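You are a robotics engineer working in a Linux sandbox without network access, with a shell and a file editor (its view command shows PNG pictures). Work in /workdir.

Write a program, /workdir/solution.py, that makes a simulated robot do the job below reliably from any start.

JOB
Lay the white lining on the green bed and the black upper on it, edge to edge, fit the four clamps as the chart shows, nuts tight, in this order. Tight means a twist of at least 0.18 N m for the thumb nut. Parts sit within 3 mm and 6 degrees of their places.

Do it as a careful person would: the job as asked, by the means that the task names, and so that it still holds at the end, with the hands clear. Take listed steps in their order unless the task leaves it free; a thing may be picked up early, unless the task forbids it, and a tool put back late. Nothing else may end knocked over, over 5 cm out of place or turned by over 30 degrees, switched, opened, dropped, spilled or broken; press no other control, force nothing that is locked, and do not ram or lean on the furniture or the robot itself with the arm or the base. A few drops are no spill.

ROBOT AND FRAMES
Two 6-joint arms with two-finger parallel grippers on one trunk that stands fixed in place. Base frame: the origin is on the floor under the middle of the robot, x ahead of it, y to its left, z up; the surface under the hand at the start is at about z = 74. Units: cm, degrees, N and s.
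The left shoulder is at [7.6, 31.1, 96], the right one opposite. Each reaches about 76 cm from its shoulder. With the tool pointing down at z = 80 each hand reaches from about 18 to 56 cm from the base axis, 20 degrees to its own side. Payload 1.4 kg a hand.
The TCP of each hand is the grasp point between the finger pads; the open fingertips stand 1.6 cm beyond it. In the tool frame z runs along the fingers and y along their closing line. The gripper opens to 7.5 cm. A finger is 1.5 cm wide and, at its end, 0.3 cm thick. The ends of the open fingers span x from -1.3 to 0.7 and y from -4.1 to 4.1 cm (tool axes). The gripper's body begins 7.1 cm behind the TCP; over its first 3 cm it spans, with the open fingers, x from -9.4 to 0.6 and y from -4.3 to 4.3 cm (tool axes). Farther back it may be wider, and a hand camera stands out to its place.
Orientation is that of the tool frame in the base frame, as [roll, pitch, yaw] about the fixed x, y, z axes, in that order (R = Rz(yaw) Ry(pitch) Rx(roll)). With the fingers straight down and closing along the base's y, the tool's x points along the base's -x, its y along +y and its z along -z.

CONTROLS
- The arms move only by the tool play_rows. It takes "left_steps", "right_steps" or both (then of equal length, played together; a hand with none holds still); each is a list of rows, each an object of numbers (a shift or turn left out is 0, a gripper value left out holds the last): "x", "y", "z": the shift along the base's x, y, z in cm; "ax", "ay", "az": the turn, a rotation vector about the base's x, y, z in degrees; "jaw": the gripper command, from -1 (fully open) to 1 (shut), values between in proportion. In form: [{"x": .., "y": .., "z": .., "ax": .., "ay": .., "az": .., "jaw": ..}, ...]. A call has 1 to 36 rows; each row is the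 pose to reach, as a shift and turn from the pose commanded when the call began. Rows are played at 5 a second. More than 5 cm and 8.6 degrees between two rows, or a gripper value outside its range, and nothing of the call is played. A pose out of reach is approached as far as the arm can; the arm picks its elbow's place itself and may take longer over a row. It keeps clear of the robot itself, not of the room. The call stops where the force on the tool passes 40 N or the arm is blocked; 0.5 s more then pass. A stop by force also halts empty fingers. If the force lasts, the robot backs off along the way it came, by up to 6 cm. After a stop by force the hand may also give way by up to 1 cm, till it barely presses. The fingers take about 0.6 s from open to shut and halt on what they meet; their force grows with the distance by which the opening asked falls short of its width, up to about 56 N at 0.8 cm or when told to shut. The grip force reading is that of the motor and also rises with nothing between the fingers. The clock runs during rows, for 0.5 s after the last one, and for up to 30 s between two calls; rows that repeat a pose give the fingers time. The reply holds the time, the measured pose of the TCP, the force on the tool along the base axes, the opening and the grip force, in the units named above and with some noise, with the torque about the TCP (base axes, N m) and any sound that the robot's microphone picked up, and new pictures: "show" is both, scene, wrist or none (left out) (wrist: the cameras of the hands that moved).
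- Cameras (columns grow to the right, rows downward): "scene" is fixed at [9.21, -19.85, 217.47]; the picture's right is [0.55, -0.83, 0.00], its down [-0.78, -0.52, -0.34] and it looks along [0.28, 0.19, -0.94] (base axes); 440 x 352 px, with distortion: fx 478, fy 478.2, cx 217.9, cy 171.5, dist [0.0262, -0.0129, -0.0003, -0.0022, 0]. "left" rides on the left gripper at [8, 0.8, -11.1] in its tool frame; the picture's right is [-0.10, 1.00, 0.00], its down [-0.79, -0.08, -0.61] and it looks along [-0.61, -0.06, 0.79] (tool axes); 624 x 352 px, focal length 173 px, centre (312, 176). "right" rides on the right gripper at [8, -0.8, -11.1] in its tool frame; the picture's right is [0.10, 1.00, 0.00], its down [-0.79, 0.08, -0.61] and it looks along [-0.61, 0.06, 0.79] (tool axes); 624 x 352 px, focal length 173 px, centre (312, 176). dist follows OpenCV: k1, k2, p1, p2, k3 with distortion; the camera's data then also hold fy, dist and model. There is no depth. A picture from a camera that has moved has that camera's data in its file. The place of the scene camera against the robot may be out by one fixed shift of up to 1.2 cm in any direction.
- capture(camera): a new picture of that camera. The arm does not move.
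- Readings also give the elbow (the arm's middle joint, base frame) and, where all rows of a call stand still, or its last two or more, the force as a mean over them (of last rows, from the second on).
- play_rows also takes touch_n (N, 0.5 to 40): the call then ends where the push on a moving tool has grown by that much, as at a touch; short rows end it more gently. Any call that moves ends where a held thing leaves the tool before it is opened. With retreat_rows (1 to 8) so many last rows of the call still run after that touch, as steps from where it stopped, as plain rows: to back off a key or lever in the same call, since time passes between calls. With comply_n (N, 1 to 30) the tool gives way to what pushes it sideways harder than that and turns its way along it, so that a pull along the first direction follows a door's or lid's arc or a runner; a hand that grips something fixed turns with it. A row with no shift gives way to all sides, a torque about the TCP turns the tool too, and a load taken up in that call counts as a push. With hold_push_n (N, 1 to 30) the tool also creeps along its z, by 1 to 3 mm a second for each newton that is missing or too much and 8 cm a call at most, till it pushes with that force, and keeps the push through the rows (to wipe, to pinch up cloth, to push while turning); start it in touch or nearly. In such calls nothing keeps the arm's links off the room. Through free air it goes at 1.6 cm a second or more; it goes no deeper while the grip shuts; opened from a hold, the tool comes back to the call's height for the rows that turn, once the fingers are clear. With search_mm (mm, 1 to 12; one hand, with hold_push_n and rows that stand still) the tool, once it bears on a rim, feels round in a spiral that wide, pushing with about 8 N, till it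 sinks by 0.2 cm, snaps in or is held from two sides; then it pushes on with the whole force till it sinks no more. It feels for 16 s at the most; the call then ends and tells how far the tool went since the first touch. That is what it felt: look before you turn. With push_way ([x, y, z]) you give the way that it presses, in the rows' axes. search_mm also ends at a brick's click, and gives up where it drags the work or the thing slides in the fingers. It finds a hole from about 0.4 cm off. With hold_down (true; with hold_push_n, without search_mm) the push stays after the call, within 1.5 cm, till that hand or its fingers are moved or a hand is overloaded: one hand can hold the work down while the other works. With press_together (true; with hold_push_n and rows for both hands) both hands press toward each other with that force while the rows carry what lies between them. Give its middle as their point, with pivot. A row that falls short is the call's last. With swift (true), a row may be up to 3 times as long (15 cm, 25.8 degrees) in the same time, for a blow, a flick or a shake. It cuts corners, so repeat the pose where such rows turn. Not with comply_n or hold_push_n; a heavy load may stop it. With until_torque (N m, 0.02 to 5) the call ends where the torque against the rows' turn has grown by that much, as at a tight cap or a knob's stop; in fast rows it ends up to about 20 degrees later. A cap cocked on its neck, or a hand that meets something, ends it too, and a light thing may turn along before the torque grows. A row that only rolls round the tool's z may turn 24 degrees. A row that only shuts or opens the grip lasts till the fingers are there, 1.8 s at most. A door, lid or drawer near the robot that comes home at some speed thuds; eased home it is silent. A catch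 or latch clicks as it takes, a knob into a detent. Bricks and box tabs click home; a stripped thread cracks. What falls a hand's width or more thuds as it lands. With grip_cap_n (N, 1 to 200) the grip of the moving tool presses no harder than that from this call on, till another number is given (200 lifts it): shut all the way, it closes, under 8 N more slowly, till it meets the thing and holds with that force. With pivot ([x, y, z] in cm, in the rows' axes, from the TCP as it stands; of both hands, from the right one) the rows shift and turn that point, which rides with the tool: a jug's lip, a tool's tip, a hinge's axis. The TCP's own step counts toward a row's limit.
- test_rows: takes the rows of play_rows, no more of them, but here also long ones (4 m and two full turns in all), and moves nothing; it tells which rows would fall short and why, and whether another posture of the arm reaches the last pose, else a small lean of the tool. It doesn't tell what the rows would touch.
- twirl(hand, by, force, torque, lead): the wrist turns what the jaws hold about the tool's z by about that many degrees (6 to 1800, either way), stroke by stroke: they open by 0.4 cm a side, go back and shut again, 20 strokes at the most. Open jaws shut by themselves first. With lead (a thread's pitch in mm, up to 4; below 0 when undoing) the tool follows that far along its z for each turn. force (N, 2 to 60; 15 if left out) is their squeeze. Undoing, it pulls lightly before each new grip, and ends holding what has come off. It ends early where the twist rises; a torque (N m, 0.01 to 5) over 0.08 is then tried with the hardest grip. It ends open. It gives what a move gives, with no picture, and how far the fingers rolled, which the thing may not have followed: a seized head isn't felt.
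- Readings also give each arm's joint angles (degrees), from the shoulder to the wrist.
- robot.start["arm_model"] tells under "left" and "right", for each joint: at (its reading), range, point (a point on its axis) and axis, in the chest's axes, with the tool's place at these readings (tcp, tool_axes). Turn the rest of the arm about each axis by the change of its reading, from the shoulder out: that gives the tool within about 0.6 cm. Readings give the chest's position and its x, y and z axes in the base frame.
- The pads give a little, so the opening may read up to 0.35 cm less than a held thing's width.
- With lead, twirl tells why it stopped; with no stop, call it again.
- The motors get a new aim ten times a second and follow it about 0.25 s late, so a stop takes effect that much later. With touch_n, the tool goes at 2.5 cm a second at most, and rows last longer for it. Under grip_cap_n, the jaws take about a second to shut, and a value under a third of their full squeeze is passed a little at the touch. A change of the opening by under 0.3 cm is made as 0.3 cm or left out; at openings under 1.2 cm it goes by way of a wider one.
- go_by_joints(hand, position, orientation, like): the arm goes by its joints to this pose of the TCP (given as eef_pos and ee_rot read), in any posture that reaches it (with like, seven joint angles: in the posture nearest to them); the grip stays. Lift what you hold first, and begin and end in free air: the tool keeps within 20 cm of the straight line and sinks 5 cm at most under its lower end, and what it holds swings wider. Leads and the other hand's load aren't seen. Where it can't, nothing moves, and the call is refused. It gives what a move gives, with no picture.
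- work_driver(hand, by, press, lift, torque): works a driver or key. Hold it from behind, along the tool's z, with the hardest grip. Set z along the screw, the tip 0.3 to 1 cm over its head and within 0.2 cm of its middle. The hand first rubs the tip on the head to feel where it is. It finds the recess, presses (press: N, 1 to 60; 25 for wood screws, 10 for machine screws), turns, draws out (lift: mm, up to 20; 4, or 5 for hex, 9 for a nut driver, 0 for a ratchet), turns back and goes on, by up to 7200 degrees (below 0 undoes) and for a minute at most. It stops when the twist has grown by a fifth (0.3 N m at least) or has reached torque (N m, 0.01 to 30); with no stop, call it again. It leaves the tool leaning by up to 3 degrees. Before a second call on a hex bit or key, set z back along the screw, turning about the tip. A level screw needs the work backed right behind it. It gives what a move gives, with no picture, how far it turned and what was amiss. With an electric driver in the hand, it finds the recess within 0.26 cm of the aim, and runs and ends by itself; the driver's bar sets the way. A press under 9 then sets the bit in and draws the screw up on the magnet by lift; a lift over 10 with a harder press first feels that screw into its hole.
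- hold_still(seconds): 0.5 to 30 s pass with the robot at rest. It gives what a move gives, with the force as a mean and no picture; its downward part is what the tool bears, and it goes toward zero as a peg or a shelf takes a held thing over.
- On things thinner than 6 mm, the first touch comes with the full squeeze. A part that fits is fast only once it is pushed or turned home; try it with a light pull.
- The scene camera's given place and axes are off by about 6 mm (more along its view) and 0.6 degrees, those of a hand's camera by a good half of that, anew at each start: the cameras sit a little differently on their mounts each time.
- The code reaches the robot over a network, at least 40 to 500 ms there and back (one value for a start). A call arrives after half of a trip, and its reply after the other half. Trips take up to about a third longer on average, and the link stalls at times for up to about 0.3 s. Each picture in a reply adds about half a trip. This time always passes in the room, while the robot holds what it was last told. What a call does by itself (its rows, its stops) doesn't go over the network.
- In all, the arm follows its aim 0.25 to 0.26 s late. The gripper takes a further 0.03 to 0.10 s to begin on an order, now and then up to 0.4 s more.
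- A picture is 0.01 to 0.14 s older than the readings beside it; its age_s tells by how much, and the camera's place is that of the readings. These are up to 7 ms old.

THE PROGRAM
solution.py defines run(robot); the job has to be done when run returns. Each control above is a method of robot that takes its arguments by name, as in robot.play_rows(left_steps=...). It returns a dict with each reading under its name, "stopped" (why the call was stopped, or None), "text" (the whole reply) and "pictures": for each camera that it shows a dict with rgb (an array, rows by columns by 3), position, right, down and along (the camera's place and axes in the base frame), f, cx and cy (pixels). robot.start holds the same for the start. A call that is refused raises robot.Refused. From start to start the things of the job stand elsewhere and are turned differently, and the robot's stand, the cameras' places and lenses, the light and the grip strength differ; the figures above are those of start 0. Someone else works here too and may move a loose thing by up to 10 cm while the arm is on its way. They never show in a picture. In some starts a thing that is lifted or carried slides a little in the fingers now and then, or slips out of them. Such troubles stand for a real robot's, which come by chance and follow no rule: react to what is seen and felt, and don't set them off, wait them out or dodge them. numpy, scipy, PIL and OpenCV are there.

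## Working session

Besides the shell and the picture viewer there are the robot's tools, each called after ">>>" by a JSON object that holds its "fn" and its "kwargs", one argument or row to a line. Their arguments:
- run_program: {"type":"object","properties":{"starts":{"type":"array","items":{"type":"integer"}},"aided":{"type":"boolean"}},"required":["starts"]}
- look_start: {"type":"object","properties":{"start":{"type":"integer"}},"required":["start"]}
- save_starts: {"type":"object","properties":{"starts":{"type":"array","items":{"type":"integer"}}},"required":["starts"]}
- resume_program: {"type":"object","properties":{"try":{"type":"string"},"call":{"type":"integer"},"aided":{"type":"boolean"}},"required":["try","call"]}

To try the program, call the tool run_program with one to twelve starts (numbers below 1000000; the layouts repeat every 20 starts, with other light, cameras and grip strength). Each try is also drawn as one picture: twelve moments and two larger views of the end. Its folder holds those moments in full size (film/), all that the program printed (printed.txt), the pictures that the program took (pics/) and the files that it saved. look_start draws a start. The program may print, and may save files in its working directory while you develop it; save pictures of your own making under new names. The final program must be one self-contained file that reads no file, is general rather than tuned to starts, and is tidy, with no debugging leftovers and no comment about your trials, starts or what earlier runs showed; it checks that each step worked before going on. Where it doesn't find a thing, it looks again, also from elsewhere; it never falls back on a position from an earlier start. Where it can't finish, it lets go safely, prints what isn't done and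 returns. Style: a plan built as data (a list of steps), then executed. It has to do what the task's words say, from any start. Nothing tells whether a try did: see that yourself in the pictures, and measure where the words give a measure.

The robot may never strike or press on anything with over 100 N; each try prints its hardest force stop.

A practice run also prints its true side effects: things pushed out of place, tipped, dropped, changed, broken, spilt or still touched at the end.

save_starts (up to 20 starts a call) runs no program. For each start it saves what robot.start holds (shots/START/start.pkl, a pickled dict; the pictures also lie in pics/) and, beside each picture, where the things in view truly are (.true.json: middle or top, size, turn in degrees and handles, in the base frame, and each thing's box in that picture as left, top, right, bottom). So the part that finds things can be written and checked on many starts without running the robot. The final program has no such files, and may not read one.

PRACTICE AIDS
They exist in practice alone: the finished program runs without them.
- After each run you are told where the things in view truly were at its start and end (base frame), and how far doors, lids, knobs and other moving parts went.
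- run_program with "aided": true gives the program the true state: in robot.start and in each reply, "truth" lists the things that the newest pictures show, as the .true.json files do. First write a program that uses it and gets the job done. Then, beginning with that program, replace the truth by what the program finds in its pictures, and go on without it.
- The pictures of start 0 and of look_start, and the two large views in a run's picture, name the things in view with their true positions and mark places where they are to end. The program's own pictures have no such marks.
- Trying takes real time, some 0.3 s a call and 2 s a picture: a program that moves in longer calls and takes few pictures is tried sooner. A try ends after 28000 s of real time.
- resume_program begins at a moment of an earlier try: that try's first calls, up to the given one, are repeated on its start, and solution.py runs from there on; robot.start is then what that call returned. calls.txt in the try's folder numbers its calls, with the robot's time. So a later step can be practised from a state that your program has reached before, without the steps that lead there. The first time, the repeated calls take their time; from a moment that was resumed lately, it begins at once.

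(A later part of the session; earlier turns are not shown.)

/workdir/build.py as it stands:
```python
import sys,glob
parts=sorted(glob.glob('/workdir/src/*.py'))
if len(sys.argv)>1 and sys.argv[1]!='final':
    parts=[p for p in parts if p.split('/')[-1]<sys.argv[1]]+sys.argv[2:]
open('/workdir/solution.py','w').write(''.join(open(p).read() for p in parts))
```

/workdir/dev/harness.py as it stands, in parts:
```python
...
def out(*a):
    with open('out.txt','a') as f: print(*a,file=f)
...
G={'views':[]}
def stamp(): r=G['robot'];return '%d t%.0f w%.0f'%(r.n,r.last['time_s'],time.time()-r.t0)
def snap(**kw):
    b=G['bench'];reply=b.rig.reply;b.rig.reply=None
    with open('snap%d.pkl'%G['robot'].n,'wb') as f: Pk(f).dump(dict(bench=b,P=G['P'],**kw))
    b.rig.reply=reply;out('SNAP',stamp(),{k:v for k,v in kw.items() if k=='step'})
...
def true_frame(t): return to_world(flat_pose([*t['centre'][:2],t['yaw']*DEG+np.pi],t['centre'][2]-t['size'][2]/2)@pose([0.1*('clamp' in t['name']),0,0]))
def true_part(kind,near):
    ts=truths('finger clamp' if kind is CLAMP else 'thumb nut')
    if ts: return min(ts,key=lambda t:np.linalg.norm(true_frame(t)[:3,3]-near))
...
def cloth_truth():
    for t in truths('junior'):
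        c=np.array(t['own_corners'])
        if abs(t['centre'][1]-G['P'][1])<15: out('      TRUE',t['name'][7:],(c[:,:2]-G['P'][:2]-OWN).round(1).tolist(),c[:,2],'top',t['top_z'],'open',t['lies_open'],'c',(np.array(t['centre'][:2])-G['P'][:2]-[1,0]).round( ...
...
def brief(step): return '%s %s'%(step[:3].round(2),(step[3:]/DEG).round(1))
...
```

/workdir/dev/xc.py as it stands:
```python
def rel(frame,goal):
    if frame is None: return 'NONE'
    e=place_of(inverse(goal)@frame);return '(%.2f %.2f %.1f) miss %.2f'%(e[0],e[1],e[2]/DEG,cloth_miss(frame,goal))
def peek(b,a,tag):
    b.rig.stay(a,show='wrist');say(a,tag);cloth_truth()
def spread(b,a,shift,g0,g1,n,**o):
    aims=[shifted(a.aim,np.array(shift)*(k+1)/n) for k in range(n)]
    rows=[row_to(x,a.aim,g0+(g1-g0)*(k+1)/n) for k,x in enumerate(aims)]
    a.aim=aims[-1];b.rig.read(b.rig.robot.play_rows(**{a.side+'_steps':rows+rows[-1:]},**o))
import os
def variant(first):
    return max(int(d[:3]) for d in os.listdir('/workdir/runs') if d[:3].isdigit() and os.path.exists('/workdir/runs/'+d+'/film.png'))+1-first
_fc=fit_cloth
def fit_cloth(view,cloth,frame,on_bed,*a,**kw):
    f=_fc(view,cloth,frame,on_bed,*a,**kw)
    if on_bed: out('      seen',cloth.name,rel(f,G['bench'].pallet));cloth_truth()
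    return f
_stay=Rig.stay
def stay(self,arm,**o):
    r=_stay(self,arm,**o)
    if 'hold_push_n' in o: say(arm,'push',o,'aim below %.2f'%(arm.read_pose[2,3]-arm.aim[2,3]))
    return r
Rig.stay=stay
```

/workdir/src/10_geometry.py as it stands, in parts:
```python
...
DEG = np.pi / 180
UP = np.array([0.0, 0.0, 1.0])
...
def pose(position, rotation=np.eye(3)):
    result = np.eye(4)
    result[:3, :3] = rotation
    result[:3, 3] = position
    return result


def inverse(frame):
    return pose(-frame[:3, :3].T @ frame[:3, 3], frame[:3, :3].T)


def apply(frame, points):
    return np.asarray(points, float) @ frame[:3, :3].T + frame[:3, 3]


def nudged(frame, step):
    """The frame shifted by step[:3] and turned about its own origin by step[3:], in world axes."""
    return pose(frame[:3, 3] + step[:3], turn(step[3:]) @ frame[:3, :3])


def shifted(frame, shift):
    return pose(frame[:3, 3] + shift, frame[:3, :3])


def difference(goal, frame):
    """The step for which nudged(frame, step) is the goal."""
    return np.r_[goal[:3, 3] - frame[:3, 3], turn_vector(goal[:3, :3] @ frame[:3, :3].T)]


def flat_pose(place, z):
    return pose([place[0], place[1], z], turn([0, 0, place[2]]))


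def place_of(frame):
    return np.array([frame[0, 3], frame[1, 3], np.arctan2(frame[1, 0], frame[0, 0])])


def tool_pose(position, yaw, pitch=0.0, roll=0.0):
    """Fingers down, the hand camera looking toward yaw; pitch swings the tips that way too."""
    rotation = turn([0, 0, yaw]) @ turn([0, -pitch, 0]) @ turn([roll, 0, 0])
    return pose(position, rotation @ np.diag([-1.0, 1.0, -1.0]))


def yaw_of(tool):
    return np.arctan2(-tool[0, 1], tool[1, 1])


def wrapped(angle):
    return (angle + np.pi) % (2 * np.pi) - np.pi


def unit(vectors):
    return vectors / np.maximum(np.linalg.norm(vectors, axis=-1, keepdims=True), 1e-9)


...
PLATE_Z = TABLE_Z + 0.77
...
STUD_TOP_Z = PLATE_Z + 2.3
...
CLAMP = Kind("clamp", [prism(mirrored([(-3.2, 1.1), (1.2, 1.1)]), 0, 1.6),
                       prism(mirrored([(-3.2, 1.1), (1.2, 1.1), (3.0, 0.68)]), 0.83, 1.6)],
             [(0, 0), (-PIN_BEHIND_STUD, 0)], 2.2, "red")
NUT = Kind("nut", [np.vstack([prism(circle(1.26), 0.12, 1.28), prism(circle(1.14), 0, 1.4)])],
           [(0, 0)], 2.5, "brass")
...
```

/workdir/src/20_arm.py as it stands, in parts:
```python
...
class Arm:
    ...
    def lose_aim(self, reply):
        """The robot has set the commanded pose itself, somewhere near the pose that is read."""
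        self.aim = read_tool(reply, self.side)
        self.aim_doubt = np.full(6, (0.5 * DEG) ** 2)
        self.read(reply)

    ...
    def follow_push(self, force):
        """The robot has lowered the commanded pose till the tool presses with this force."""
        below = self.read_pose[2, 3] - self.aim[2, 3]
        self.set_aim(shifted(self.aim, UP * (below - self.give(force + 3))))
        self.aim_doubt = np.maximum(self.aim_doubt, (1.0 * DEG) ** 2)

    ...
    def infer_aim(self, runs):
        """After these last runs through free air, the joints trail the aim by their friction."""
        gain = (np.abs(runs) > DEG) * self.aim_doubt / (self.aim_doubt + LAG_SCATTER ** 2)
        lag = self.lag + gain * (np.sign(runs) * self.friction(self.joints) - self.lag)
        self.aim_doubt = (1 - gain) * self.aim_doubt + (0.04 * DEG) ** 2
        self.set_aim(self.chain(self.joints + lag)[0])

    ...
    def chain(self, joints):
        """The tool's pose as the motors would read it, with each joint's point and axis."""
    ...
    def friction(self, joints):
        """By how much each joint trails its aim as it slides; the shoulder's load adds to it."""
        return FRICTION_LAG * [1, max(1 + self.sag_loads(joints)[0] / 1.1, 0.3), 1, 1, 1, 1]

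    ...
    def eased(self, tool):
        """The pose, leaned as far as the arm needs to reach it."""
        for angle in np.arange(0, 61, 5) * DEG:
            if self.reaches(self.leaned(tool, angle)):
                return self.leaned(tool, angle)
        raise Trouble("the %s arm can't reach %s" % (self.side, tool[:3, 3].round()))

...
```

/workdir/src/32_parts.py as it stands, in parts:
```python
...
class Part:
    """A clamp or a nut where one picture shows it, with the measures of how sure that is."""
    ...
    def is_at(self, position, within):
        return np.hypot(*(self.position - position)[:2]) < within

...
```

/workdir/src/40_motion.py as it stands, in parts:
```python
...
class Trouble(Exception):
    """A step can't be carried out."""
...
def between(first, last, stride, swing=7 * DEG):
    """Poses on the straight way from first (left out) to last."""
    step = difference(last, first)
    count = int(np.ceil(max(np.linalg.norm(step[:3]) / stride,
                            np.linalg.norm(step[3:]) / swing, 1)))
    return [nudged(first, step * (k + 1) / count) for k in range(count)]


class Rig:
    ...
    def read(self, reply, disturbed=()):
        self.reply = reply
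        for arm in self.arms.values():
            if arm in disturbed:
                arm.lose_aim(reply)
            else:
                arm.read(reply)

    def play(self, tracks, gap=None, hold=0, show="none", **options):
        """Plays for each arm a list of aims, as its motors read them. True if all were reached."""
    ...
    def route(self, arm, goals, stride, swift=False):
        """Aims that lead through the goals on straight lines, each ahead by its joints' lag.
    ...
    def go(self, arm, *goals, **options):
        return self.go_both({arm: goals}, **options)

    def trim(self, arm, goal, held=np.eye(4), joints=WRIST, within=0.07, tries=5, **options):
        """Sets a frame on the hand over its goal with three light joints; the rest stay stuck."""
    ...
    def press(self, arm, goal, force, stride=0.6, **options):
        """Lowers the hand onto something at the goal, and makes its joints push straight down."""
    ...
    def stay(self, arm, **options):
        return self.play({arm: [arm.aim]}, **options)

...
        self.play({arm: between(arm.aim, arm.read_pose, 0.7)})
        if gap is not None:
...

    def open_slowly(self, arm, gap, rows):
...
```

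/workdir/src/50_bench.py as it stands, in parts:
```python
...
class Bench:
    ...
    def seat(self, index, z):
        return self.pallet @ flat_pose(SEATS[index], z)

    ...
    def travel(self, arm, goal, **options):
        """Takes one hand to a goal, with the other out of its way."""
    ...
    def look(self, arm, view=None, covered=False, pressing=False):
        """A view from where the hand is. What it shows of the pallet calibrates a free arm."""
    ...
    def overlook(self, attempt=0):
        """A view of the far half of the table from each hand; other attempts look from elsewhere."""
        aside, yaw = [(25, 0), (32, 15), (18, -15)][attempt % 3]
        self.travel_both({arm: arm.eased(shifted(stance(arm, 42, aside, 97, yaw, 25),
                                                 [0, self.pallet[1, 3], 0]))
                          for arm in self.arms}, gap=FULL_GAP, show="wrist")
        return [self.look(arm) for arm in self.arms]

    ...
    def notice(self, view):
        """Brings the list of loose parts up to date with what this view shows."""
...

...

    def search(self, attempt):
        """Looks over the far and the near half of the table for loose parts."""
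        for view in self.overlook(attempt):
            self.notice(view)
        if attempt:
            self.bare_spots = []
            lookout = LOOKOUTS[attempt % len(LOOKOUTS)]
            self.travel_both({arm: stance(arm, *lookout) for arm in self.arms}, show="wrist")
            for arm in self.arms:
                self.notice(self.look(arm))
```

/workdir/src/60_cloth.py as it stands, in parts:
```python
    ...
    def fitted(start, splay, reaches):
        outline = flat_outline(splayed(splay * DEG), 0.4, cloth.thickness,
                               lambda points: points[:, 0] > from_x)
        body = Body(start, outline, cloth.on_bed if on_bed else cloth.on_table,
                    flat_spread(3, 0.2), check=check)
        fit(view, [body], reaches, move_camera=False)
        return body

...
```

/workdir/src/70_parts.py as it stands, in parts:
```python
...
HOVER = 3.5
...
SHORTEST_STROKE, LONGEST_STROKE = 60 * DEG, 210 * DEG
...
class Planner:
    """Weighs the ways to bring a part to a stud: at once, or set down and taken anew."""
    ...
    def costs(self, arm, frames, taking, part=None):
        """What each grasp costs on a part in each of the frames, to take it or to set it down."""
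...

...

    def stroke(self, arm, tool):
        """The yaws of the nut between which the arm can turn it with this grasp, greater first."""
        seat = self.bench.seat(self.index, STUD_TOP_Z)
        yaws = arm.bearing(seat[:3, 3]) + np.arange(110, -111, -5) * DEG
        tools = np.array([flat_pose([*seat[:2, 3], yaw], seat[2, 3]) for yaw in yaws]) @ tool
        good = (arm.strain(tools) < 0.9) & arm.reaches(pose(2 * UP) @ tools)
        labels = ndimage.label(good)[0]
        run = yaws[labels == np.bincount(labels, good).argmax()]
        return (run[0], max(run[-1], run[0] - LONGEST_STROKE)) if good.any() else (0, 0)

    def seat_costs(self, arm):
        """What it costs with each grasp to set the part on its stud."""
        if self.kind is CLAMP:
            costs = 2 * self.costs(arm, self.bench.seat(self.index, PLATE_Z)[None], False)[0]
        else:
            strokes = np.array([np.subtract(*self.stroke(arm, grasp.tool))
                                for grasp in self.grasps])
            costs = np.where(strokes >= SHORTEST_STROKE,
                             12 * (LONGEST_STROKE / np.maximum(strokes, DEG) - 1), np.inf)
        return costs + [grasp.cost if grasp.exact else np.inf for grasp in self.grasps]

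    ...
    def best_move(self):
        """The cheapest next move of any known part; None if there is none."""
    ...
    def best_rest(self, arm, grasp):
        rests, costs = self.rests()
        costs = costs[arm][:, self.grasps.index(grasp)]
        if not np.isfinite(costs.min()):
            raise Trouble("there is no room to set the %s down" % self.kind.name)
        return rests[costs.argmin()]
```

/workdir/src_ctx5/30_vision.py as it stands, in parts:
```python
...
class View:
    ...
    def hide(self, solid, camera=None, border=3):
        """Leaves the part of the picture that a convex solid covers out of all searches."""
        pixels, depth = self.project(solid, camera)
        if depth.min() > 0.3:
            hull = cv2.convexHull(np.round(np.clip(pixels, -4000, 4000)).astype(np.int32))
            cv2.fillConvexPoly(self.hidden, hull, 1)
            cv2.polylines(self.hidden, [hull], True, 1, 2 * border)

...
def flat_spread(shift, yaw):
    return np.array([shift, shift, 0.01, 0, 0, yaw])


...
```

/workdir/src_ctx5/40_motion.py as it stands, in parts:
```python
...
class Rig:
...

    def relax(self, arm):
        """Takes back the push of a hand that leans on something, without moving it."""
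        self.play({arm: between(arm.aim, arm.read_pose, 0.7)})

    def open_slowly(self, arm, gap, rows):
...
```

```bash
cd /workdir; ls src
cat > src/75_fitter.py <<'E'


# ---------------------------------------------------------------- fitting a clamp or a nut

MOVES, SEARCHES, OFFERS, STROKES = 24, 6, 4, 45
FULL_GRIP = 200
RUNNING_GAP, FREE_GAP = NUT.width - 0.55, NUT.width + 1.5
TIGHT = 0.18


class Fitter:
    """Takes a clamp or a nut off the table and fits it on one stud."""

    def __init__(self, bench, kind, index):
        self.bench, self.rig, self.kind, self.index = bench, bench.rig, kind, index
        self.planner = Planner(bench, kind, index)
        self.arm = self.grasp = self.held = None

    @property
    def holds(self):
        return abs(self.arm.gap - self.grasp.width) < 0.45

    @property
    def height(self):
        """How high the foot of the held part is."""
        return (self.arm.tool @ self.held)[2, 3]

    def find_again(self, move):
        """Goes over the part and looks. Its frame for the grasp, or None if it isn't as planned."""
        arm, part, frame = self.arm, move.part, move.frame
        for height in (HOVER,) if part.sure else (10, HOVER):
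            tool = frame @ self.grasp.before
            back = unit((arm.points[0] - tool[:3, 3]) * [1, 1, 0]) * (height - HOVER) / 2
            self.bench.travel(arm, arm.eased(shifted(tool, height * UP + back)),
                              gap=self.grasp.gap, show="wrist")
            view = self.bench.look(arm)
            self.bench.notice(view)
            part = next((other for other in self.bench.loose
                         if other.kind is self.kind and other.is_at(frame[:3, 3], 2.5)), None)
            if part is None or not part.sure and height == HOVER:
                self.bench.forget(frame[:3, 3])
                return None
            seen = Part(view, self.kind, part.frame, flat_spread(1, 0.2), (6, 4, 3, 2))
            step = difference(seen.frame, frame) * [1, 1, 1, 0, 0, self.kind is CLAMP]
            frame = nudged(frame, step)
            if (abs(step[5]) > 25 * DEG or seen.match < 0.5 and height == HOVER
                    or not self.planner.allows(arm, self.grasp, frame, part)):
                return None
        self.bench.loose.remove(part)
        return arm.tool @ inverse(view.tool) @ frame

    def see_held(self, view):
        """The held part's pose in the tool frame as the view shows it; None if it is askew."""
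        world = view.camera
        view.camera = self.grasp.tool @ view.mount
        spread = np.array([0.7, 0.1, 0.01, 0, 0, 2 * DEG * (self.kind is CLAMP)])
        part = max((Part(view, self.kind, pose([x, 0, 0]), spread, (6, 4, 3, 2, 2))
                    for x in (0, -0.5, 0.5)), key=lambda part: part.match)
        view.camera = world
        if part.match > 0.55:
            return inverse(self.grasp.tool) @ part.frame

    def take(self, move):
        """Picks the part up, fingertips on the floor, so that its height in the hand is known."""
        self.arm, self.grasp = arm, grasp = move.arm, move.grasp
        frame = self.find_again(move)
        if frame is None:
            return False
        tool = frame @ grasp.before
        self.rig.go(arm, shifted(tool, HOVER * UP), shifted(tool, 2.1 * UP), stride=1.5)
        self.rig.trim(arm, shifted(tool, 2.1 * UP), within=0.15, tries=2)
        self.rig.press(arm, tool, 1.5, stride=0.9)
        self.rig.stay(arm, hold=1, gap=0, grip_cap_n=FULL_GRIP,
                      show="wrist" if move.rest is None else "none")
        if not self.holds:
            self.let_go(grasp.gap)
            self.look_round()
            return False
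        self.held = self.see_held(self.rig.view(arm)) if move.rest is None else None
        self.bench.held[arm] = self.kind, inverse(grasp.tool)
        self.rig.go(arm, shifted(frame @ grasp.tool, HOVER * UP), stride=1.5)
        return True

    def let_go(self, gap):
        self.bench.held.pop(self.arm, None)
        self.rig.relax(self.arm, gap=gap)
        self.rig.go(self.arm, shifted(self.arm.tool, HOVER * UP), stride=1.2, show="wrist")

    def look_round(self):
        self.bench.notice(self.bench.look(self.arm))

    def set_down(self, rest):
        tool = rest @ self.grasp.tool
        self.bench.travel(self.arm, shifted(tool, HOVER * UP))
        if self.holds:
            self.rig.press(self.arm, tool, 1.0, stride=0.9)
            self.let_go(self.grasp.gap)
            self.look_round()

    def offer(self, yaw):
        """Holds the part just over its stud; gives its frame there, or None if it has slid."""
        arm = self.arm
        goal = flat_pose([*self.bench.seat(self.index, 0)[:2, 3], yaw], STUD_TOP_Z + 0.6)
        tool = goal @ inverse(self.held)
        if np.linalg.norm(difference(tool, arm.tool)[:3]) > HOVER:
            self.bench.travel(arm, shifted(tool, 1.4 * UP))
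        else:
            self.rig.go(arm, shifted(tool, 1.4 * UP), stride=1.2)
        self.rig.go(arm, tool, stride=0.5, hold=2, show="wrist")
        view = self.rig.view(arm)
        held = self.see_held(view) if self.holds else None
        if held is None or np.linalg.norm(difference(held, self.held)[:3]) > 0.15:
            return None
        self.held = held
        view.hide(apply(held, self.kind.corners), view.mount)
        self.bench.look(arm, view)
        goal = arm.tool @ inverse(view.tool) @ goal
        self.rig.trim(arm, goal, held, within=0.05)
        return goal

    def lower(self, z, force):
        """Lowers the part straight down to this height, and tells whether it got there."""
        self.rig.press(self.arm, shifted(self.arm.tool, (z - self.height) * UP), force, 0.4)
        return self.height < z + 0.3

    def feel_for_stud(self):
        rows = {self.arm.side + "_steps": [{}, {}]}
        self.rig.read(self.rig.robot.play_rows(hold_push_n=6, search_mm=4, push_way=[0, 0, -1],
                                               **rows), [self.arm])
        self.arm.follow_push(6)

    def twist(self, angle, stride=7 * DEG, **options):
        """Turns the held part about its stud, with the push as it is."""
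        arm = self.arm
        axis = flat_pose([*(arm.tool @ self.held)[:2, 3], 0], 0)
        tools = [axis @ flat_pose([0, 0, part], 0) @ inverse(axis) @ arm.tool
                 for part in np.linspace(0, angle, 2 + int(abs(angle) / stride))[1:]]
        return self.rig.go(arm, *tools, pressing=True, **options)

    def set_clamp(self):
        """Sets the clamp over its stud and its pin, down onto the plate."""
        for _ in range(OFFERS):
            if self.offer(place_of(self.bench.seat(self.index, 0))[2]) is None:
                return False
            if not self.lower(STUD_TOP_Z - 0.4, 1.5):
                self.feel_for_stud()
            for angle in np.array([0, 3, -6, 9, -12]) * DEG:
                if self.height > STUD_TOP_Z - 0.2:
                    break
                if angle:
                    self.twist(angle)
                if self.lower(PLATE_Z, 3):
                    self.let_go(CLAMP.width + 1.5)
                    return True
            self.rig.relax(self.arm)
            self.rig.go(self.arm, shifted(self.arm.tool, (STUD_TOP_Z + 1 - self.height) * UP))
        return False

    def start_nut(self, yaw):
        """Turns the nut onto the thread, till a light pull doesn't lift it."""
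        for attempt in range(OFFERS):
            if self.offer(yaw) is None:
                return False
            self.lower(STUD_TOP_Z, 2)
            if attempt:
                self.feel_for_stud()
            self.twist(-min(np.subtract(*self.stroke), 110 * DEG))
            before = self.height
            self.rig.go(self.arm, shifted(self.arm.tool, 1.1 * UP), stride=0.5, pressing=True,
                        hold=2)
            if self.holds and self.height < before + 0.5:
                return True
            self.rig.go(self.arm, shifted(self.arm.tool, UP))
            self.twist(min(np.subtract(*self.stroke), 110 * DEG))
        return False

    def swing(self, axis, yaw, gap, **options):
        """Sets the fingers to this gap, and swings the hand round the stud to this yaw."""
        arm = self.arm
        now = place_of(arm.tool @ self.held)[2]
        now = np.mean(self.stroke) + wrapped(now - np.mean(self.stroke))
        yaws = np.linspace(now, yaw, 2 + int(abs(yaw - now) / (20 * DEG)))[1:]
        tools = [axis @ flat_pose([0, 0, part], 0) @ inverse(self.held) for part in yaws]
        aims, runs = self.rig.route(arm, tools, 3.5, swift=True)
        arrived = self.rig.play({arm: [arm.aim] + aims}, gap=gap, swift=True, **options)
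        if arrived and gap > NUT.width:
            arm.infer_aim(runs)
        return arrived

    def tighten(self, axis):
        """Turns the nut on in small steps with the full grip; tells whether it got tight."""
        first, last = self.stroke
        self.swing(axis, min(first, (first + last) / 2 + 50 * DEG), FREE_GAP)
        self.rig.stay(self.arm, hold=1, gap=0)
        firm = 0
        for _ in range(int(min(first - last, 110 * DEG) / (7 * DEG))):
            self.twist(-6 * DEG, hold=2)
            firm += self.arm.moment[2] > 1.8 * TIGHT
            if self.arm.moment[2] > 2.7 * TIGHT or firm == 5:
                return True
        return False

    def screw_nut(self):
        """Starts the nut, runs it down stroke by stroke, and tightens it."""
        self.stroke = first, last = self.planner.stroke(self.arm, self.grasp.tool)
        if not self.start_nut(first):
            return False
        self.bench.held.pop(self.arm)
        axis = pose([*(self.arm.tool @ self.held)[:2, 3], STUD_TOP_Z])
        self.rig.relax(self.arm)
        for _ in range(STROKES):
            self.swing(axis, first, FREE_GAP)
            ran = self.swing(axis, last, RUNNING_GAP, until_torque=0.2)
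            if not ran or self.arm.moment[2] > 1.5 * TIGHT:
                self.rig.relax(self.arm)
                if self.tighten(axis):
                    self.let_go(FREE_GAP)
                    return True
        self.let_go(FREE_GAP)
        raise Trouble("a nut doesn't get tight")

    def run(self):
        searches = 0
        for _ in range(MOVES):
            move = self.planner.best_move()
            if move is None:
                if searches == SEARCHES:
                    raise Trouble("no %s is in sight and in reach" % self.kind.name)
                self.bench.search(searches)
                searches += 1
            elif self.take(move):
                if self.held is not None and (self.set_clamp() if self.kind is CLAMP
                                              else self.screw_nut()):
                    self.bench.fitted.append((self.kind, self.index))
                    return
                if self.holds:
                    self.set_down(self.planner.best_rest(self.arm, self.grasp)
                                  if move.rest is None else move.rest)
                if self.bench.held.pop(self.arm, None):
                    self.bench.search(1)
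        raise Trouble("the %s doesn't go on its stud" % self.kind.name)
E
python3 - <<'E'
def sub(path,old,new,count=1):
    s=open(path).read(); assert old in s,(path,old); open(path,'w').write(s.replace(old,new,count))
p='src/70_parts.py'
sub(p,'''    def stroke(self, arm, tool):''','''    def allows(self, arm, grasp, frame, part):
        return np.isfinite(self.costs(arm, frame[None], True, part)[0, self.grasps.index(grasp)])

    def stroke(self, arm, tool):''')
sub(p,"8 * (LONGEST_STROKE","12 * (LONGEST_STROKE")
m='src/40_motion.py'
sub(m,'''    def relax(self, arm):
        """Takes back the push of a hand that leans on something, without moving it."""
        self.play({arm: between(arm.aim, arm.read_pose, 0.7)})
''','''    def relax(self, arm, gap=None):
        """Takes back the push of a hand that leans on something; then its fingers may open."""
        self.play({arm: between(arm.aim, arm.read_pose, 0.7)})
        if gap is not None:
            self.stay(arm, hold=1, gap=gap)
''')
b='src/50_bench.py'
sub(b,'''    def search(self, attempt):''','''    def forget(self, position):
        """Notes that what looked like a part from afar is none."""
        self.bare_spots.append(position)
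        self.loose = [part for part in self.loose if part.sure or not part.is_at(position, 3)]

    def search(self, attempt):''')
sub(b,'''        for view in self.overlook(attempt):
            self.notice(view)
        if attempt:''','''        for view in self.overlook(attempt):
            self.notice(view)
        if attempt:
            self.bare_spots = []''')
E
cat > dev/xp.py <<'E'
def gname(g):
    t=g.tool;return 'y%.0fp%.0f%s'%(yaw_of(t)/DEG,np.arcsin(t[:2,2]@[np.cos(yaw_of(t)),np.sin(yaw_of(t))])/DEG,'' if np.allclose(g.tool,g.before) else 's%.0f'%(wrapped(yaw_of(g.before)-yaw_of(t))/DEG))
def pal(p): return apply(inverse(G['bench'].pallet),p)
def part_truth(kind,frame,tag):
    t=true_part(kind,frame[:3,3])
    if t is None: out('      ',tag,'no truth');return
    f=true_frame(t);e=difference(frame,f)
    out('      ',tag,'est-true',e[:3],'yaw %.1f'%(e[5]/DEG) if kind is CLAMP else '','true at',pal(f[:3,3]),'tilt',t.get('tilt'))
def wrap(cls,name,after,before=None):
    f=getattr(cls,name)
    def g(self,*a,**kw):
        if before: before(self,*a,**kw)
        r=f(self,*a,**kw);after(self,r,*a,**kw);return r
    setattr(cls,name,g)
def _move(self,m):
    out(stamp(),'PLAN',self.kind.name,self.index,'known',[(p.kind.name[0],*pal(p.position)[:2].round(),'S' if p.sure else '?') for p in self.bench.loose].__repr__().replace('np.float64','').replace('(','').replace('.0)','').replace("'",'').replace(',',''))
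    if m: out('    MOVE',m.arm.side[0],gname(m.grasp),pal(m.frame[:3,3])[:2],'->','seat' if m.rest is None else pal(m.rest[:3,3])[:2],'cost %.1f'%m.cost)
wrap(Planner,'best_move',_move)
wrap(Fitter,'find_again',lambda s,r,m:out(stamp(),'NOT AS PLANNED') if r is None else part_truth(s.kind,r,'found'))
def _held(s,r,view):
    out(stamp(),'HELD',None if r is None else brief(difference(s.grasp.tool@r,np.eye(4))),'gap',s.arm.gap,'z %.2f'%(s.arm.tool@(inverse(s.grasp.tool) if r is None else r))[2,3])
    if r is not None: part_truth(s.kind,s.arm.tool@r,'held')
    G['views'].append(dict(n=G['robot'].n,held=True,kind=s.kind.name,grasp=s.grasp.tool,side=s.arm.side,pic=dict(rgb=view.rgb.astype(np.uint8),f=view.focal,cx=view.centre[0],cy=view.centre[1]),cov=view.covariance,cam=view.camera,mount=view.mount,gap=s.arm.gap,truth=G['robot'].truth,P=G['P'],pallet=s.bench.pallet))
wrap(Fitter,'see_held',_held)
def where(s,tag):
    e=difference(s.arm.tool@s.held,s.bench.seat(s.index,PLATE_Z))
    out(stamp(),tag,e[:3],'yaw %.1f'%(e[5]/DEG) if s.kind is CLAMP else 'yaw %.0f'%(place_of(s.arm.tool@s.held)[2]/DEG),'F',s.arm.force,'Mz',s.arm.moment[2],'gap',s.arm.gap,s.arm.grip)
wrap(Fitter,'take',lambda s,r,m:out(stamp(),'TAKE',r,s.arm.gap))
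wrap(Fitter,'offer',lambda s,r,*a:out(stamp(),'SLID') if r is None else where(s,'offer goal %s'%difference(r,s.bench.seat(s.index,0))[:2]))
wrap(Fitter,'lower',lambda s,r,*a:where(s,'lower %s'%r))
wrap(Fitter,'feel_for_stud',lambda s,r:where(s,'felt'))
wrap(Fitter,'twist',lambda s,r,a,*b,**k:where(s,'twist %.0f'%(a/DEG)))
wrap(Fitter,'start_nut',lambda s,r,*a:where(s,'STARTED %s'%r))
wrap(Fitter,'swing',lambda s,r,*a,**k:where(s,'swing %s'%r) if a[2]<3 or not r else None)
def _done(s,r):
    out(stamp(),'FITTED',s.kind.name,s.index);part_truth(s.kind,s.bench.seat(s.index,PLATE_Z+1.6*(s.kind is NUT)),'seat');cloth_truth()
wrap(Fitter,'run',_done)
ORDER=[(k,i) for k in (CLAMP,NUT) for i in (2,3,0,1)]
def parts(b,first=0,last=8):
    if not b.fitted: b.search(0)
    for k,i in ORDER[first:last]:
        if (k,i) not in b.fitted:
            Fitter(b,k,i).run();snap()
E
cat > dev/x12.py <<'E'
def experiment(b,st):
    for a in b.arms: a.lose_aim(b.rig.reply) if False else None
    b.laid=[b.pallet,b.pallet]
    parts(b)
E
echo "040_start1 108" > dev/resume.txt; python3 build.py 90 dev/harness.py dev/xc.py dev/xp.py dev/x12.py; python3 -c "import solution"; ls runs/040_start1; tail -5 runs/040_start1/out.txt
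```

```text
10_geometry.py
20_arm.py
30_vision.py
32_parts.py
40_motion.py
50_bench.py
60_cloth.py
70_parts.py
calls.txt
film
film.png
out.txt
pics
printed.txt
snap100.pkl
snap108.pkl
solution.py
views.pkl
      seen upper (0.11 -0.31 0.1) miss 0.34
      TRUE lining [[-0.3, 0.2], [-0.5, -0.0], [-0.4, -0.2], [-0.3, 0.1]] [75.2 75.2 75.2 75.2] top 75.6 open 1.0 c [-0.4 -0. ]
      TRUE upper [[-0.0, -0.3], [-0.0, -0.4], [0.2, -0.5], [-0.0, -0.3]] [75.5 75.5 75.6 75.6] top 76.0 open 1.0 c [ 0.  -0.3]
SNAP 108 t248 w40 {}
END 108 t248 w40
```

>>> {"fn": "resume_program", "kwargs": {
  "try": "040_start1",
  "call": 108,
  "aided": true
}}

```text
start 1: the program ran to its end; ended at 454 s after 84 calls; force stops 0; side effects: none; picture: runs/047_start1/film.png
truly, at the start (base frame, cm): junior lining middle [30.2, 31.0, 74.1], its own corners [[38.5, 20.1, 74.1], [38.5, 41.9, 74.1], [20.4, 35.8, 74.1], [20.4, 26.2, 74.1]], 100% lying open; junior upper middle [30.2, -32.0, 74.2], its own corners [[38.5, -42.9, 74.2], [38.5, -21.1, 74.2], [20.4, -27.2, 74.2], [20.4, -36.8, 74.2]], 100% lying open; finger clamp middle [63.4, 26.4, 74.8], turned -21.0 degrees; finger clamp middle [52.5, 20.3, 74.8], turned 63.0 degrees; finger clamp middle [51.6, 8.0, 74.8], turned -14.0 degrees; finger clamp middle [45.0, 29.9, 74.8], turned -57.0 degrees; thumb nut middle [41.8, -21.5, 74.7], turned 72.0 degrees; thumb nut middle [51.4, -5.9, 74.7], turned -49.0 degrees; thumb nut middle [43.7, -37.9, 74.7], turned 90.0 degrees; thumb nut middle [54.7, -39.3, 74.7], turned -81.0 degrees; left insole middle [29.3, -53.7, 75.2], turned -90.0 degrees; left midsole middle [29.3, -63.5, 74.7], turned -90.0 degrees; side pad middle [44.5, -53.5, 74.4], turned -90.0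 degrees; ball pad middle [44.5, -59.0, 74.4], turned -90.0 degrees; heel cushion middle [44.5, -65.0, 74.4], turned -90.0 degrees; shank middle [50.7, -59.0, 75.2], turned 0.0 degrees
truly, at the end (base frame, cm): junior lining middle [32.9, 0.6, 75.2], its own corners [[40.7, -10.5, 75.2], [41.8, 10.7, 75.2], [23.4, 5.9, 75.2], [22.9, -3.5, 75.2]], 100% lying open; junior upper middle [33.3, 0.3, 75.5], its own corners [[40.9, -11.0, 75.5], [42.3, 10.5, 75.5], [24.0, 5.6, 75.5], [23.2, -3.8, 75.6]], 100% lying open; finger clamp middle [63.4, 26.4, 74.8], turned -21.0 degrees; finger clamp middle [35.7, 11.0, 75.6], turned 101.0 degrees; finger clamp middle [51.6, 8.0, 74.8], turned -14.0 degrees; finger clamp middle [35.7, -12.0, 75.6], turned -102.0 degrees; thumb nut middle [41.8, -21.5, 74.7], turned 72.0 degrees; thumb nut middle [51.4, -5.9, 74.7], turned -49.0 degrees; thumb nut middle [43.7, -37.9, 74.7], turned 90.0 degrees; thumb nut middle [54.7, -39.3, 74.7], turned -81.0 degrees; left insole middle [29.3, -53.7, 75.2], turned -90.0 degrees; left midsole middle [29.3, -63.5, 74.7], turned -90.0 degrees; side pad middle [44.5, -53.5, 74.4], turned -90.0 degrees; chart middle [67.0, -1.8, 87.3], turned -92.0 degrees; ball pad middle [44.5, -59.0, 74.4], turned -90.0 degrees; heel cushion middle [44.5, -65.0, 74.4], turned -90.0 degrees
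```

```bash
cd /workdir; grep -v "capture\| look " runs/047_start1/out.txt | cut -c1-220 | sed 's/  */ /g'
```

```text
109 t251 w6 PLAN clamp 2 known [c 19 9 ?) n 9 -21 S) n 11 -37 ?) n 22 -39 ?) n 19 -5 S) c 12 31 S) c 20 21 S) c 31 27 ?)]
 MOVE l y-0p8 [19.91 20.65] -> seat cost 3.2
 found est-true [-0.02 0.2 -0.01] yaw 0.2 true at [19.75 20.69 74. ] tilt 0
116 t270 w25 HELD [-0.06 0. -0. ] [-0. 0. 1.] gap 2.1 z 73.89
 held est-true [ 0.07 0.18 -0.11] yaw 1.3 true at [19.75 20.69 74. ] tilt 0
117 t272 w27 TAKE True 2.1
119 t276 w35 HELD [-0.05 -0.06 -0. ] [-0. 0. -0.1] gap 2.1 z 77.86
 held est-true [ 0.08 -0.07 -0.04] yaw 0.2 true at [ 2.92 11.48 77.9 ] tilt 1
124 t282 w44 offer goal [0.03 0.03] [-0.23 0.02 2.66] yaw -0.3 F [-4.3 2.2 -0.2] Mz -0.07 gap 2.1 57.2
125 t284 w46 lower False [-0.24 0.07 2.3 ] yaw -0.2 F [-2. 1.9 7.8] Mz -0.03 gap 2.1 57.3
 ! 126 play_rows stopped in row 2 (left hand): it sank and bears again, or is held from two sides; the commanded pose is now the measured one ['the left tool went since the first touch: [0.21, -0.12, -2.35]', 'stopped 
126 t295 w66 felt [-0.05 -0.08 0.03] yaw -0.1 F [-1.91 1.64 8.9 ] Mz -0.01 gap 2.1 56.7
127 t296 w69 lower True [-0.06 -0.1 -0.03] yaw -0.1 F [ 3.3 -1.1 5.6] Mz -0.01 gap 2.1 57.6
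130 t301 w79 FITTED clamp 2
 seat est-true [ 0.08 -0.08 -0.03] yaw 0.0 true at [ 3.02 11.38 74.8 ] tilt 0
 TRUE lining [[-0.3, 0.2], [-0.5, -0.0], [-0.4, -0.2], [-0.3, 0.1]] [75.2 75.2 75.2 75.2] top 75.6 open 1.0 c [-0.4 -0. ]
 TRUE upper [[-0.0, -0.3], [-0.0, -0.4], [0.2, -0.5], [-0.0, -0.3]] [75.5 75.5 75.6 75.6] top 76.0 open 1.0 c [ 0. -0.3]
SNAP 130 t301 w79 {}
130 t301 w81 PLAN clamp 3 known [c 12 31 S) c 19 9 ?) n 9 -21 S) n 11 -37 ?) n 22 -39 ?) n 19 -5 S) c 31 27 ?)]
 MOVE l y180p8 [12.19 30.69] -> seat cost 2.3
131 t305 w86 NOT AS PLANNED
131 t305 w86 TAKE False 4.51
131 t305 w88 PLAN clamp 3 known [c 31 27 S) c 12 24 ?) c 19 9 ?) n 9 -21 S) n 11 -37 ?) n 22 -39 ?) n 19 -5 S)]
 MOVE l y180p8 [12.3 23.55] -> seat cost 4.1
 found est-true [ 0.15 0.07 -0.04] yaw 0.4 true at [12.73 23.86 74. ] tilt 0
138 t317 w105 HELD [-0.08 0.07 -0. ] [ 0. -0. 0.2] gap 2.1 z 73.89
 held est-true [ 0.04 -0.03 -0.11] yaw 0.2 true at [12.63 23.76 74. ] tilt 0
139 t319 w108 TAKE True 2.1
141 t323 w116 HELD [-0.04 0.09 -0. ] [ 0. -0. -0.8] gap 2.1 z 77.64
 held est-true [ 0.16 0.01 -0.06] yaw -0.7 true at [ 3.02 -11.02 77.7 ] tilt 1
146 t330 w125 offer goal [0.1 0.04] [ 0.3 -0.1 3.62] yaw 0.1 F [-6.5 11.1 -1.1] Mz -0.01 gap 2.1 56.7
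147 t332 w129 lower False [ 0.26 -0.05 2.21] yaw 0.2 F [-1.1 3. 5.7] Mz 0.0 gap 2.1 57.2
 ! 148 play_rows None ['the left tool went since the first touch: [0.02, -0.05, 0.0]']
148 t349 w157 felt [ 0.4 -0.07 2.16] yaw 0.1 F [-0.53 0.6 9.02] Mz 0.16 gap 2.1 57.4
152 t356 w168 HELD [-0.04 0.09 -0. ] [ 0. -0. -0.5] gap 2.1 z 77.13
 held est-true [-0.08 -0.07 -0.07] yaw -0.8 true at [ 2.52 -10.92 77.2 ] tilt 2
157 t362 w176 offer goal [-0.03 -0.01] [-0.22 -0.01 3.33] yaw 0.0 F [-3.1 4.8 0.6] Mz 0.0 gap 2.1 56.9
158 t364 w179 lower False [-0.68 0.2 2.21] yaw 0.2 F [ 7.5 -9.5 8.9] Mz -0.05 gap 2.1 56.6
 ! 159 play_rows None ['the left tool went since the first touch: [0.01, -0.04, -0.01]']
159 t381 w206 felt [-0.76 0.18 2.12] yaw 0.1 F [0.31 0.04 8.94] Mz 0.0 gap 2.1 57.1
163 t388 w218 HELD [-0.11 0.09 -0. ] [ 0. -0. -0.6] gap 2.1 z 78.77
 held est-true [-0.03 -0.11 -0.03] yaw -0.3 true at [ 2.82 -11.12 78.8 ] tilt 1
168 t394 w228 offer goal [0.03 0. ] [-0.12 0.45 4.32] yaw 0.2 F [-5.4 6.1 -1.9] Mz 0.03 gap 2.1 56.8
169 t396 w232 lower False [-0.71 0.76 2.23] yaw 0.2 F [ 3.1 -4.4 6.5] Mz -0.06 gap 2.1 56.9
 ! 170 play_rows None ['the left tool went since the first touch: [0.02, -0.05, -0.03]']
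170 t414 w259 felt [-0.7 0.7 2.07] yaw 0.7 F [-0.21 0.16 8.87] Mz -0.03 gap 2.1 56.8
171 t417 w269 lower False [-1.99 2.27 0.5 ] yaw 0.7 F [ 2.3 -3.8 3.8] Mz 0.0 gap 2.1 56.3
172 t418 w276 twist 3 [-1.82 1.95 0.76] yaw 3.6 F [ 4.4 -5.9 0.4] Mz -0.03 gap 2.1 57.7
173 t420 w285 lower False [-3.12 3.24 0.6 ] yaw 3.6 F [-1.7 2.3 4.3] Mz -0.01 gap 2.1 57.3
174 t422 w291 twist -6 [-4.52 5.75 1.14] yaw -2.5 F [ 0.8 0.8 -2.3] Mz -0.02 gap 2.1 56.9
175 t424 w303 lower False [-5.66 6.85 1.11] yaw -2.5 F [ 1.7 -2.6 5.3] Mz -0.04 gap 2.1 57.2
176 t425 w309 twist 9 [-6.39 7.82 2.51] yaw 6.3 F [-0.3 -0.2 -1.7] Mz -0.06 gap 2.1 57.4
177 t428 w319 lower False [-7.89 9.14 1.59] yaw 7.1 F [ 2.7 -3.1 6.7] Mz -0.05 gap 2.1 57.2
178 t430 w324 twist -12 [-8.99 10.37 2. ] yaw -4.5 F [-0.5 0.8 1.3] Mz 0.09 gap 2.1 57.3
179 t433 w333 lower False [-9.47 10.51 1.78] yaw -4.0 F [-0.2 0.4 10.8] Mz -0.15 gap 2.1 56.8
 ! 181 play_rows None ['left hand out of reach, approached as far as the arm can: row 1 (row 1: joint 4 at its end (1 is at the shoulder); short by 1.8 cm and 0.0 degrees)']
183 t441 w353 HELD [-0.04 0.08 -0. ] [ 0. -0. -0.3] gap 2.1 z 76.93
 held est-true [-0.02 -0.07 -0.27] yaw -0.1 true at [ 2.52 -10.32 77.2 ] tilt 3
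188 t446 w363 offer goal [-0.03 0.02] [ 0.18 -0.17 1.12] yaw -0.1 F [ 0.9 -1.1 3.3] Mz 0.06 gap 2.1 57.6
189 t448 w366 lower True [ 0.03 -0.19 1.23] yaw -0.6 F [ 0.4 -2.1 1. ] Mz -0.03 gap 2.1 57.3
190 t451 w371 lower True [ 0.01 -0.21 -0.36] yaw -0.8 F [-8.9 12.5 12.1] Mz 0.0 gap 2.1 57.0
Traceback (most recent call last):
 File "solution.py", line 2020, in run
 try: experiment(G['bench'],st)
 ~~~~~~~~~~^^^^^^^^^^^^^^^
 File "solution.py", line 2093, in experiment
 parts(b)
 ~~~~~^^^
 File "solution.py", line 2089, in parts
 Fitter(b,k,i).run();snap()
 ~~~~~~~~~~~~~~~~~^^
 File "solution.py", line 2059, in g
 r=f(self,*a,**kw);after(self,r,*a,**kw);return r
 File "solution.py", line 1934, in run
 if self.held is not None and (self.set_clamp() if self.kind is CLAMP
 ~~~~~~~~~~~~~~^^
 File "solution.py", line 1855, in set_clamp
 self.let_go(CLAMP.width + 1.5)
 ~~~~~~~~~~~^^^^^^^^^^^^^^^^^^^
 File "solution.py", line 1789, in let_go
 self.rig.go(self.arm, shifted(self.arm.tool, HOVER * UP), stride=1.2, show="wrist")
 ~~~~~~~~~~~^^^^^^^^^^^^^^^^^^^^^^^^^^^^^^^^^^^^^^^^^^^^^^^^^^^^^^^^^^^^^^^^^^^^^^^^
 File "solution.py", line 1019, in go
 return self.go_both({arm: goals}, **options)
 ~~~~~~~~~~~~^^^^^^^^^^^^^^^^^^^^^^^^^
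 File "solution.py", line 1010, in go_both
 routes = {arm: self.route(arm, poses, stride, options.get("swift", False))
 ~~~~~~~~~~^^^^^^^^^^^^^^^^^^^^^^^^^^^^^^^^^^^^^^^^^^^^^^^^^
 File "solution.py", line 996, in route
 raise Trouble("the %s arm can't reach %s" % (arm.side, tool[:3, 3].round()))
<run_path>.Trouble: the left arm can't reach [ 37. -14. 80.]

END 192 t454 w376
```

```bash
cd /workdir; sed -n '118,126p;140,147p' runs/047_start1/calls.txt | cut -c1-400; cat dev/fric.py; grep -h "trim\|hover" runs/02[1-6]_*/out.txt | cut -c1-160 | head -20
```

```text
118 274.6 s play_rows
119 276.4 s play_rows
120 277.5 s play_rows
121 278.5 s play_rows
122 279.6 s play_rows
123 280.6 s play_rows
124 281.7 s play_rows
125 283.5 s play_rows
126 294.7 s play_rows
140 321.8 s play_rows
141 323.4 s play_rows
142 324.6 s play_rows
143 325.8 s play_rows
144 326.9 s play_rows
145 328.2 s play_rows
146 329.5 s play_rows
147 331.9 s play_rows
import sys,pickle,glob;sys.path.insert(0,'/workdir')
from solution import *
np.set_printoptions(precision=2,suppress=True,linewidth=200,sign=' ')
def collect(path):
    log=pickle.load(open(path,'rb'));st=log[0]['r']
    if 'arm_model' not in st: return []
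    rec=[]
    for side in SIDES:
        a=Arm(st,side);aim=a.aim;run=np.zeros(6);qa=a.joints.copy()
        for l in log[1:]:
            kw,r=l['kw'],l['r'];rows=kw.get(side+'_steps')
            if l['name'] not in('play_rows','capture'): break
            if not rows: continue
            if r['stopped'] or 'out of reach' in r['text'] or 'hold_push_n' in kw: break
            q0=a.joints.copy()
            for row in rows:
                T=nudged(aim,np.array([row.get(k,0) for k in('x','y','z','ax','ay','az')])*np.r_[1,1,1,DEG,DEG,DEG])
                q=a.solve(T,qa,a.chain)[0];s=q-qa;run=np.where(np.abs(s)<1e-5,run,np.where(run*s>0,run+s,s));qa=q
            aim=T;a.aim=aim;a.read(r)
            rec.append(np.r_[a.joints,a.lag,run,side=='left'])
    return rec
if __name__=='__main__':
  for p in sorted(glob.glob('/workdir/runs/*/log.pkl')):
    try: R=np.array(collect(p))
    except Exception as e: print(p,e);continue
    if len(R)<8: continue
    print(p,len(R));np.save('/tmp/f_%s.npy'%p.split('/')[-2],R)
  R=np.vstack([np.load(f) for f in glob.glob('/tmp/f_*.npy')])
  q=R[:,:6];up=np.sin(q[:,1]);fo=np.sin(q[:,1]+q[:,2]);ha=np.sin(q[:,1]+q[:,2]+q[:,3])
  loads=[0*up,up+0.7*fo+0.3*ha,fo+0.4*ha,ha,0*up,0*up]
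  for j in range(6):
    m=np.abs(R[:,12+j])>3*DEG;s=np.sign(R[m,12+j]);L=loads[j][m];y=R[m,6+j]/DEG
    A=np.c_[s,s*L,np.ones(len(s)),L];c=np.linalg.lstsq(A,y,rcond=None)[0];print(j,m.sum(),c,'rms',(y-A@c).std().round(2),'load range',L.min().round(2),L.max().round(2))
91 t212 w22 trim r [ 51.87 -35.15  75.77] yaw 0.1 tilt [-0.27 -0.05] F [10.6 -1.3  4.2] M [-0.02  0.02 -0.03] gap 4.51 0.0 
101 t230 w52 trim l [27.82 -0.28 75.8 ] yaw -50.0 tilt [-0.49  0.46] F [-1.4  0.8  3.2] M [-0.1  -0.01 -0.02] gap 4.51 0.6 
104 t237 w69 hover l [45.55 10.44 79.37] yaw 79.0 tilt [-0.57 -0.7 ] F [ 2.9 -1.4  1.3] M [ 0.01  0.14 -0.1 ] gap 2.4 55.9 
110 t242 w80 trim False l [45.66 10.28 79.21] yaw 79.0 tilt [-0.4  -1.64] F [-3.57  0.81  0.12] M [-0.1  -0.04  0.  ] gap 2.4 55.1 
```

```bash
cd /workdir; cat > dev/x13.py <<'E'
def experiment(b,st):
    a=b.rig.arms['left'];rig=b.rig;log=[]
    def rec(tag): log.append((tag,a.joints/DEG,(a.joints+a.lag)/DEG,a.tool))
    def jplay(qs,**o): rig.play({a:[a.chain(q)[0] for q in qs]},**o)
    rng=np.random.default_rng(1)
    T=b.pallet@tool_pose([3,11,83],-79*DEG,8*DEG)
    b.travel(a,shifted(T,2*UP));rig.go(a,T,stride=0.5,hold=2);rec('start')
    for js in ([3,4,5],[0,1,2]):
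        d=np.zeros(6);d[js]=0.15*DEG
        for s in [1]*14+[-1]*18:
            jplay([a.joints+a.lag+s*d]);rec('ramp%d'%js[0])
        jplay([a.joints+a.lag],hold=4);rec('held')
    for k in range(6):
        q=a.joints+rng.normal(size=6)*0.4*DEG;f=a.friction(q)
        jplay([q+f*amp*(-1)**n for n,amp in enumerate(np.linspace(2.4,0.6,14)) for _ in range(1+k%2)]+[q],hold=1);rec('dither%d'%(k%2))
    for k in range(4):
        G_=shifted(a.tool,np.r_[rng.normal(size=2)*0.2,0])
        for i in range(6):
            out('trim',k,i,difference(G_,a.tool)[:3],'q',a.joints/DEG,'lag',a.lag/DEG)
            if rig.trim(a,G_,within=0.05,tries=1): break
        out('trim',k,'end',difference(G_,a.tool)[:3])
    pickle.dump(log,open('j.pkl','wb'))
E
echo "047_start1 130" > dev/resume.txt; python3 build.py 90 dev/harness.py dev/xc.py dev/xp.py dev/x13.py; python3 -c "import solution"
```

```text
(no output)
```

>>> {"fn": "resume_program", "kwargs": {
  "try": "047_start1",
  "call": 130,
  "aided": true
}}

```text
start 1: the program ran to its end; ended at 370 s after 69 calls; force stops 0; side effects: none; picture: runs/048_start1/film.png
truly, at the start (base frame, cm): junior lining middle [30.2, 31.0, 74.1], its own corners [[38.5, 20.1, 74.1], [38.5, 41.9, 74.1], [20.4, 35.8, 74.1], [20.4, 26.2, 74.1]], 100% lying open; junior upper middle [30.2, -32.0, 74.2], its own corners [[38.5, -42.9, 74.2], [38.5, -21.1, 74.2], [20.4, -27.2, 74.2], [20.4, -36.8, 74.2]], 100% lying open; finger clamp middle [63.4, 26.4, 74.8], turned -21.0 degrees; finger clamp middle [52.5, 20.3, 74.8], turned 63.0 degrees; finger clamp middle [51.6, 8.0, 74.8], turned -14.0 degrees; finger clamp middle [45.0, 29.9, 74.8], turned -57.0 degrees; thumb nut middle [41.8, -21.5, 74.7], turned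 72.0 degrees; thumb nut middle [51.4, -5.9, 74.7], turned -49.0 degrees; thumb nut middle [43.7, -37.9, 74.7], turned 90.0 degrees; thumb nut middle [54.7, -39.3, 74.7], turned -81.0 degrees; left insole middle [29.3, -53.7, 75.2], turned -90.0 degrees; left midsole middle [29.3, -63.5, 74.7], turned -90.0 degrees; side pad middle [44.5, -53.5, 74.4], turned -90.0 degrees; ball pad middle [44.5, -59.0, 74.4], turned -90.0 degrees; heel cushion middle [44.5, -65.0, 74.4], turned -90.0 degrees; shank middle [50.7, -59.0, 75.2], turned 0.0 degrees
truly, at the end (base frame, cm): junior lining middle [33.3, -0.5, 75.2], its own corners [[41.7, -11.2, 75.2], [41.5, 10.4, 75.2], [23.5, 4.1, 75.2], [23.6, -5.2, 75.2]], 100% lying open; junior upper middle [33.7, -0.8, 75.5], its own corners [[42.0, -11.7, 75.5], [42.0, 10.0, 75.5], [24.1, 3.8, 75.6], [23.9, -5.6, 75.6]], 100% lying open; finger clamp middle [63.4, 26.4, 74.8], turned -21.0 degrees; finger clamp middle [35.7, 11.0, 75.6], turned 101.0 degrees; finger clamp middle [51.6, 8.0, 74.8], turned -14.0 degrees; finger clamp middle [45.0, 29.9, 74.8], turned -57.0 degrees; thumb nut middle [41.8, -21.5, 74.7], turned 72.0 degrees; thumb nut middle [51.4, -5.9, 74.7], turned -49.0 degrees; thumb nut middle [43.7, -37.9, 74.7], turned 90.0 degrees; thumb nut middle [54.7, -39.3, 74.7], turned -81.0 degrees; left insole middle [29.3, -53.7, 75.2], turned -90.0 degrees; left midsole middle [29.3, -63.5, 74.7], turned -90.0 degrees; side pad middle [44.5, -53.5, 74.4], turned -90.0 degrees; chart middle [67.0, -1.8, 87.3], turned -92.0 degrees; ball pad middle [44.5, -59.0, 74.4], turned -90.0 degrees; heel cushion middle [44.5, -65.0, 74.4], turned -90.0 degrees
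```

```bash
cd /workdir; cat runs/048_start1/out.txt | cut -c1-200; python3 - <<'E'
import pickle,numpy as np
np.set_printoptions(precision=2,suppress=True,linewidth=200,sign=' ',floatmode='fixed')
L=pickle.load(open('/workdir/runs/048_start1/j.pkl','rb'))
q0=L[0][1]
for t,q,a,T in L: print(t.ljust(8),q-q0,a-q)
E
```

```text
Traceback (most recent call last):
  File "solution.py", line 2020, in run
    try: experiment(G['bench'],st)
         ~~~~~~~~~~^^^^^^^^^^^^^^^
  File "solution.py", line 2104, in experiment
    jplay([q+f*amp*(-1)**n for n,amp in enumerate(np.linspace(2.4,0.6,14)) for _ in range(1+k%2)]+[q],hold=1);rec('dither%d'%(k%2))
    ~~~~~^^^^^^^^^^^^^^^^^^^^^^^^^^^^^^^^^^^^^^^^^^^^^^^^^^^^^^^^^^^^^^^^^^^^^^^^^^^^^^^^^^^^^^^^^^^^^^^^^^^^
  File "solution.py", line 2093, in jplay
    def jplay(qs,**o): rig.play({a:[a.chain(q)[0] for q in qs]},**o)
                       ~~~~~~~~^^^^^^^^^^^^^^^^^^^^^^^^^^^^^^^^^^^^^
  File "solution.py", line 975, in play
    reply = self.robot.play_rows(show=show if last else "none", **options)
  File "solution.py", line 1957, in g
    r=f(**kw);s.n+=1
Refused: row 2 steps farther than a row can; nothing moved

END 198 t370 w77Traceback (most recent call last):
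  File "<stdin>", line 3, in <module>
FileNotFoundError: [Errno 2] No such file or directory: '/workdir/runs/048_start1/j.pkl'
```

```bash
cd /workdir; sed -i 's/np.linspace(2.4,0.6,14)/np.linspace(1.9,0.7,12)/; s/+\[q\],hold=1)/+[q],hold=1,swift=True)/' dev/x13.py; sed -i "s/    def rec(tag): log.append((tag,a.joints\/DEG,(a.joints+a.lag)\/DEG,a.tool))/    def rec(tag): log.append((tag,a.joints\/DEG,(a.joints+a.lag)\/DEG,a.tool));pickle.dump(log,open('j.pkl','wb'))/" dev/x13.py; python3 build.py 90 dev/harness.py dev/xc.py dev/xp.py dev/x13.py; python3 -c "import solution"
```

```text
(no output)
```

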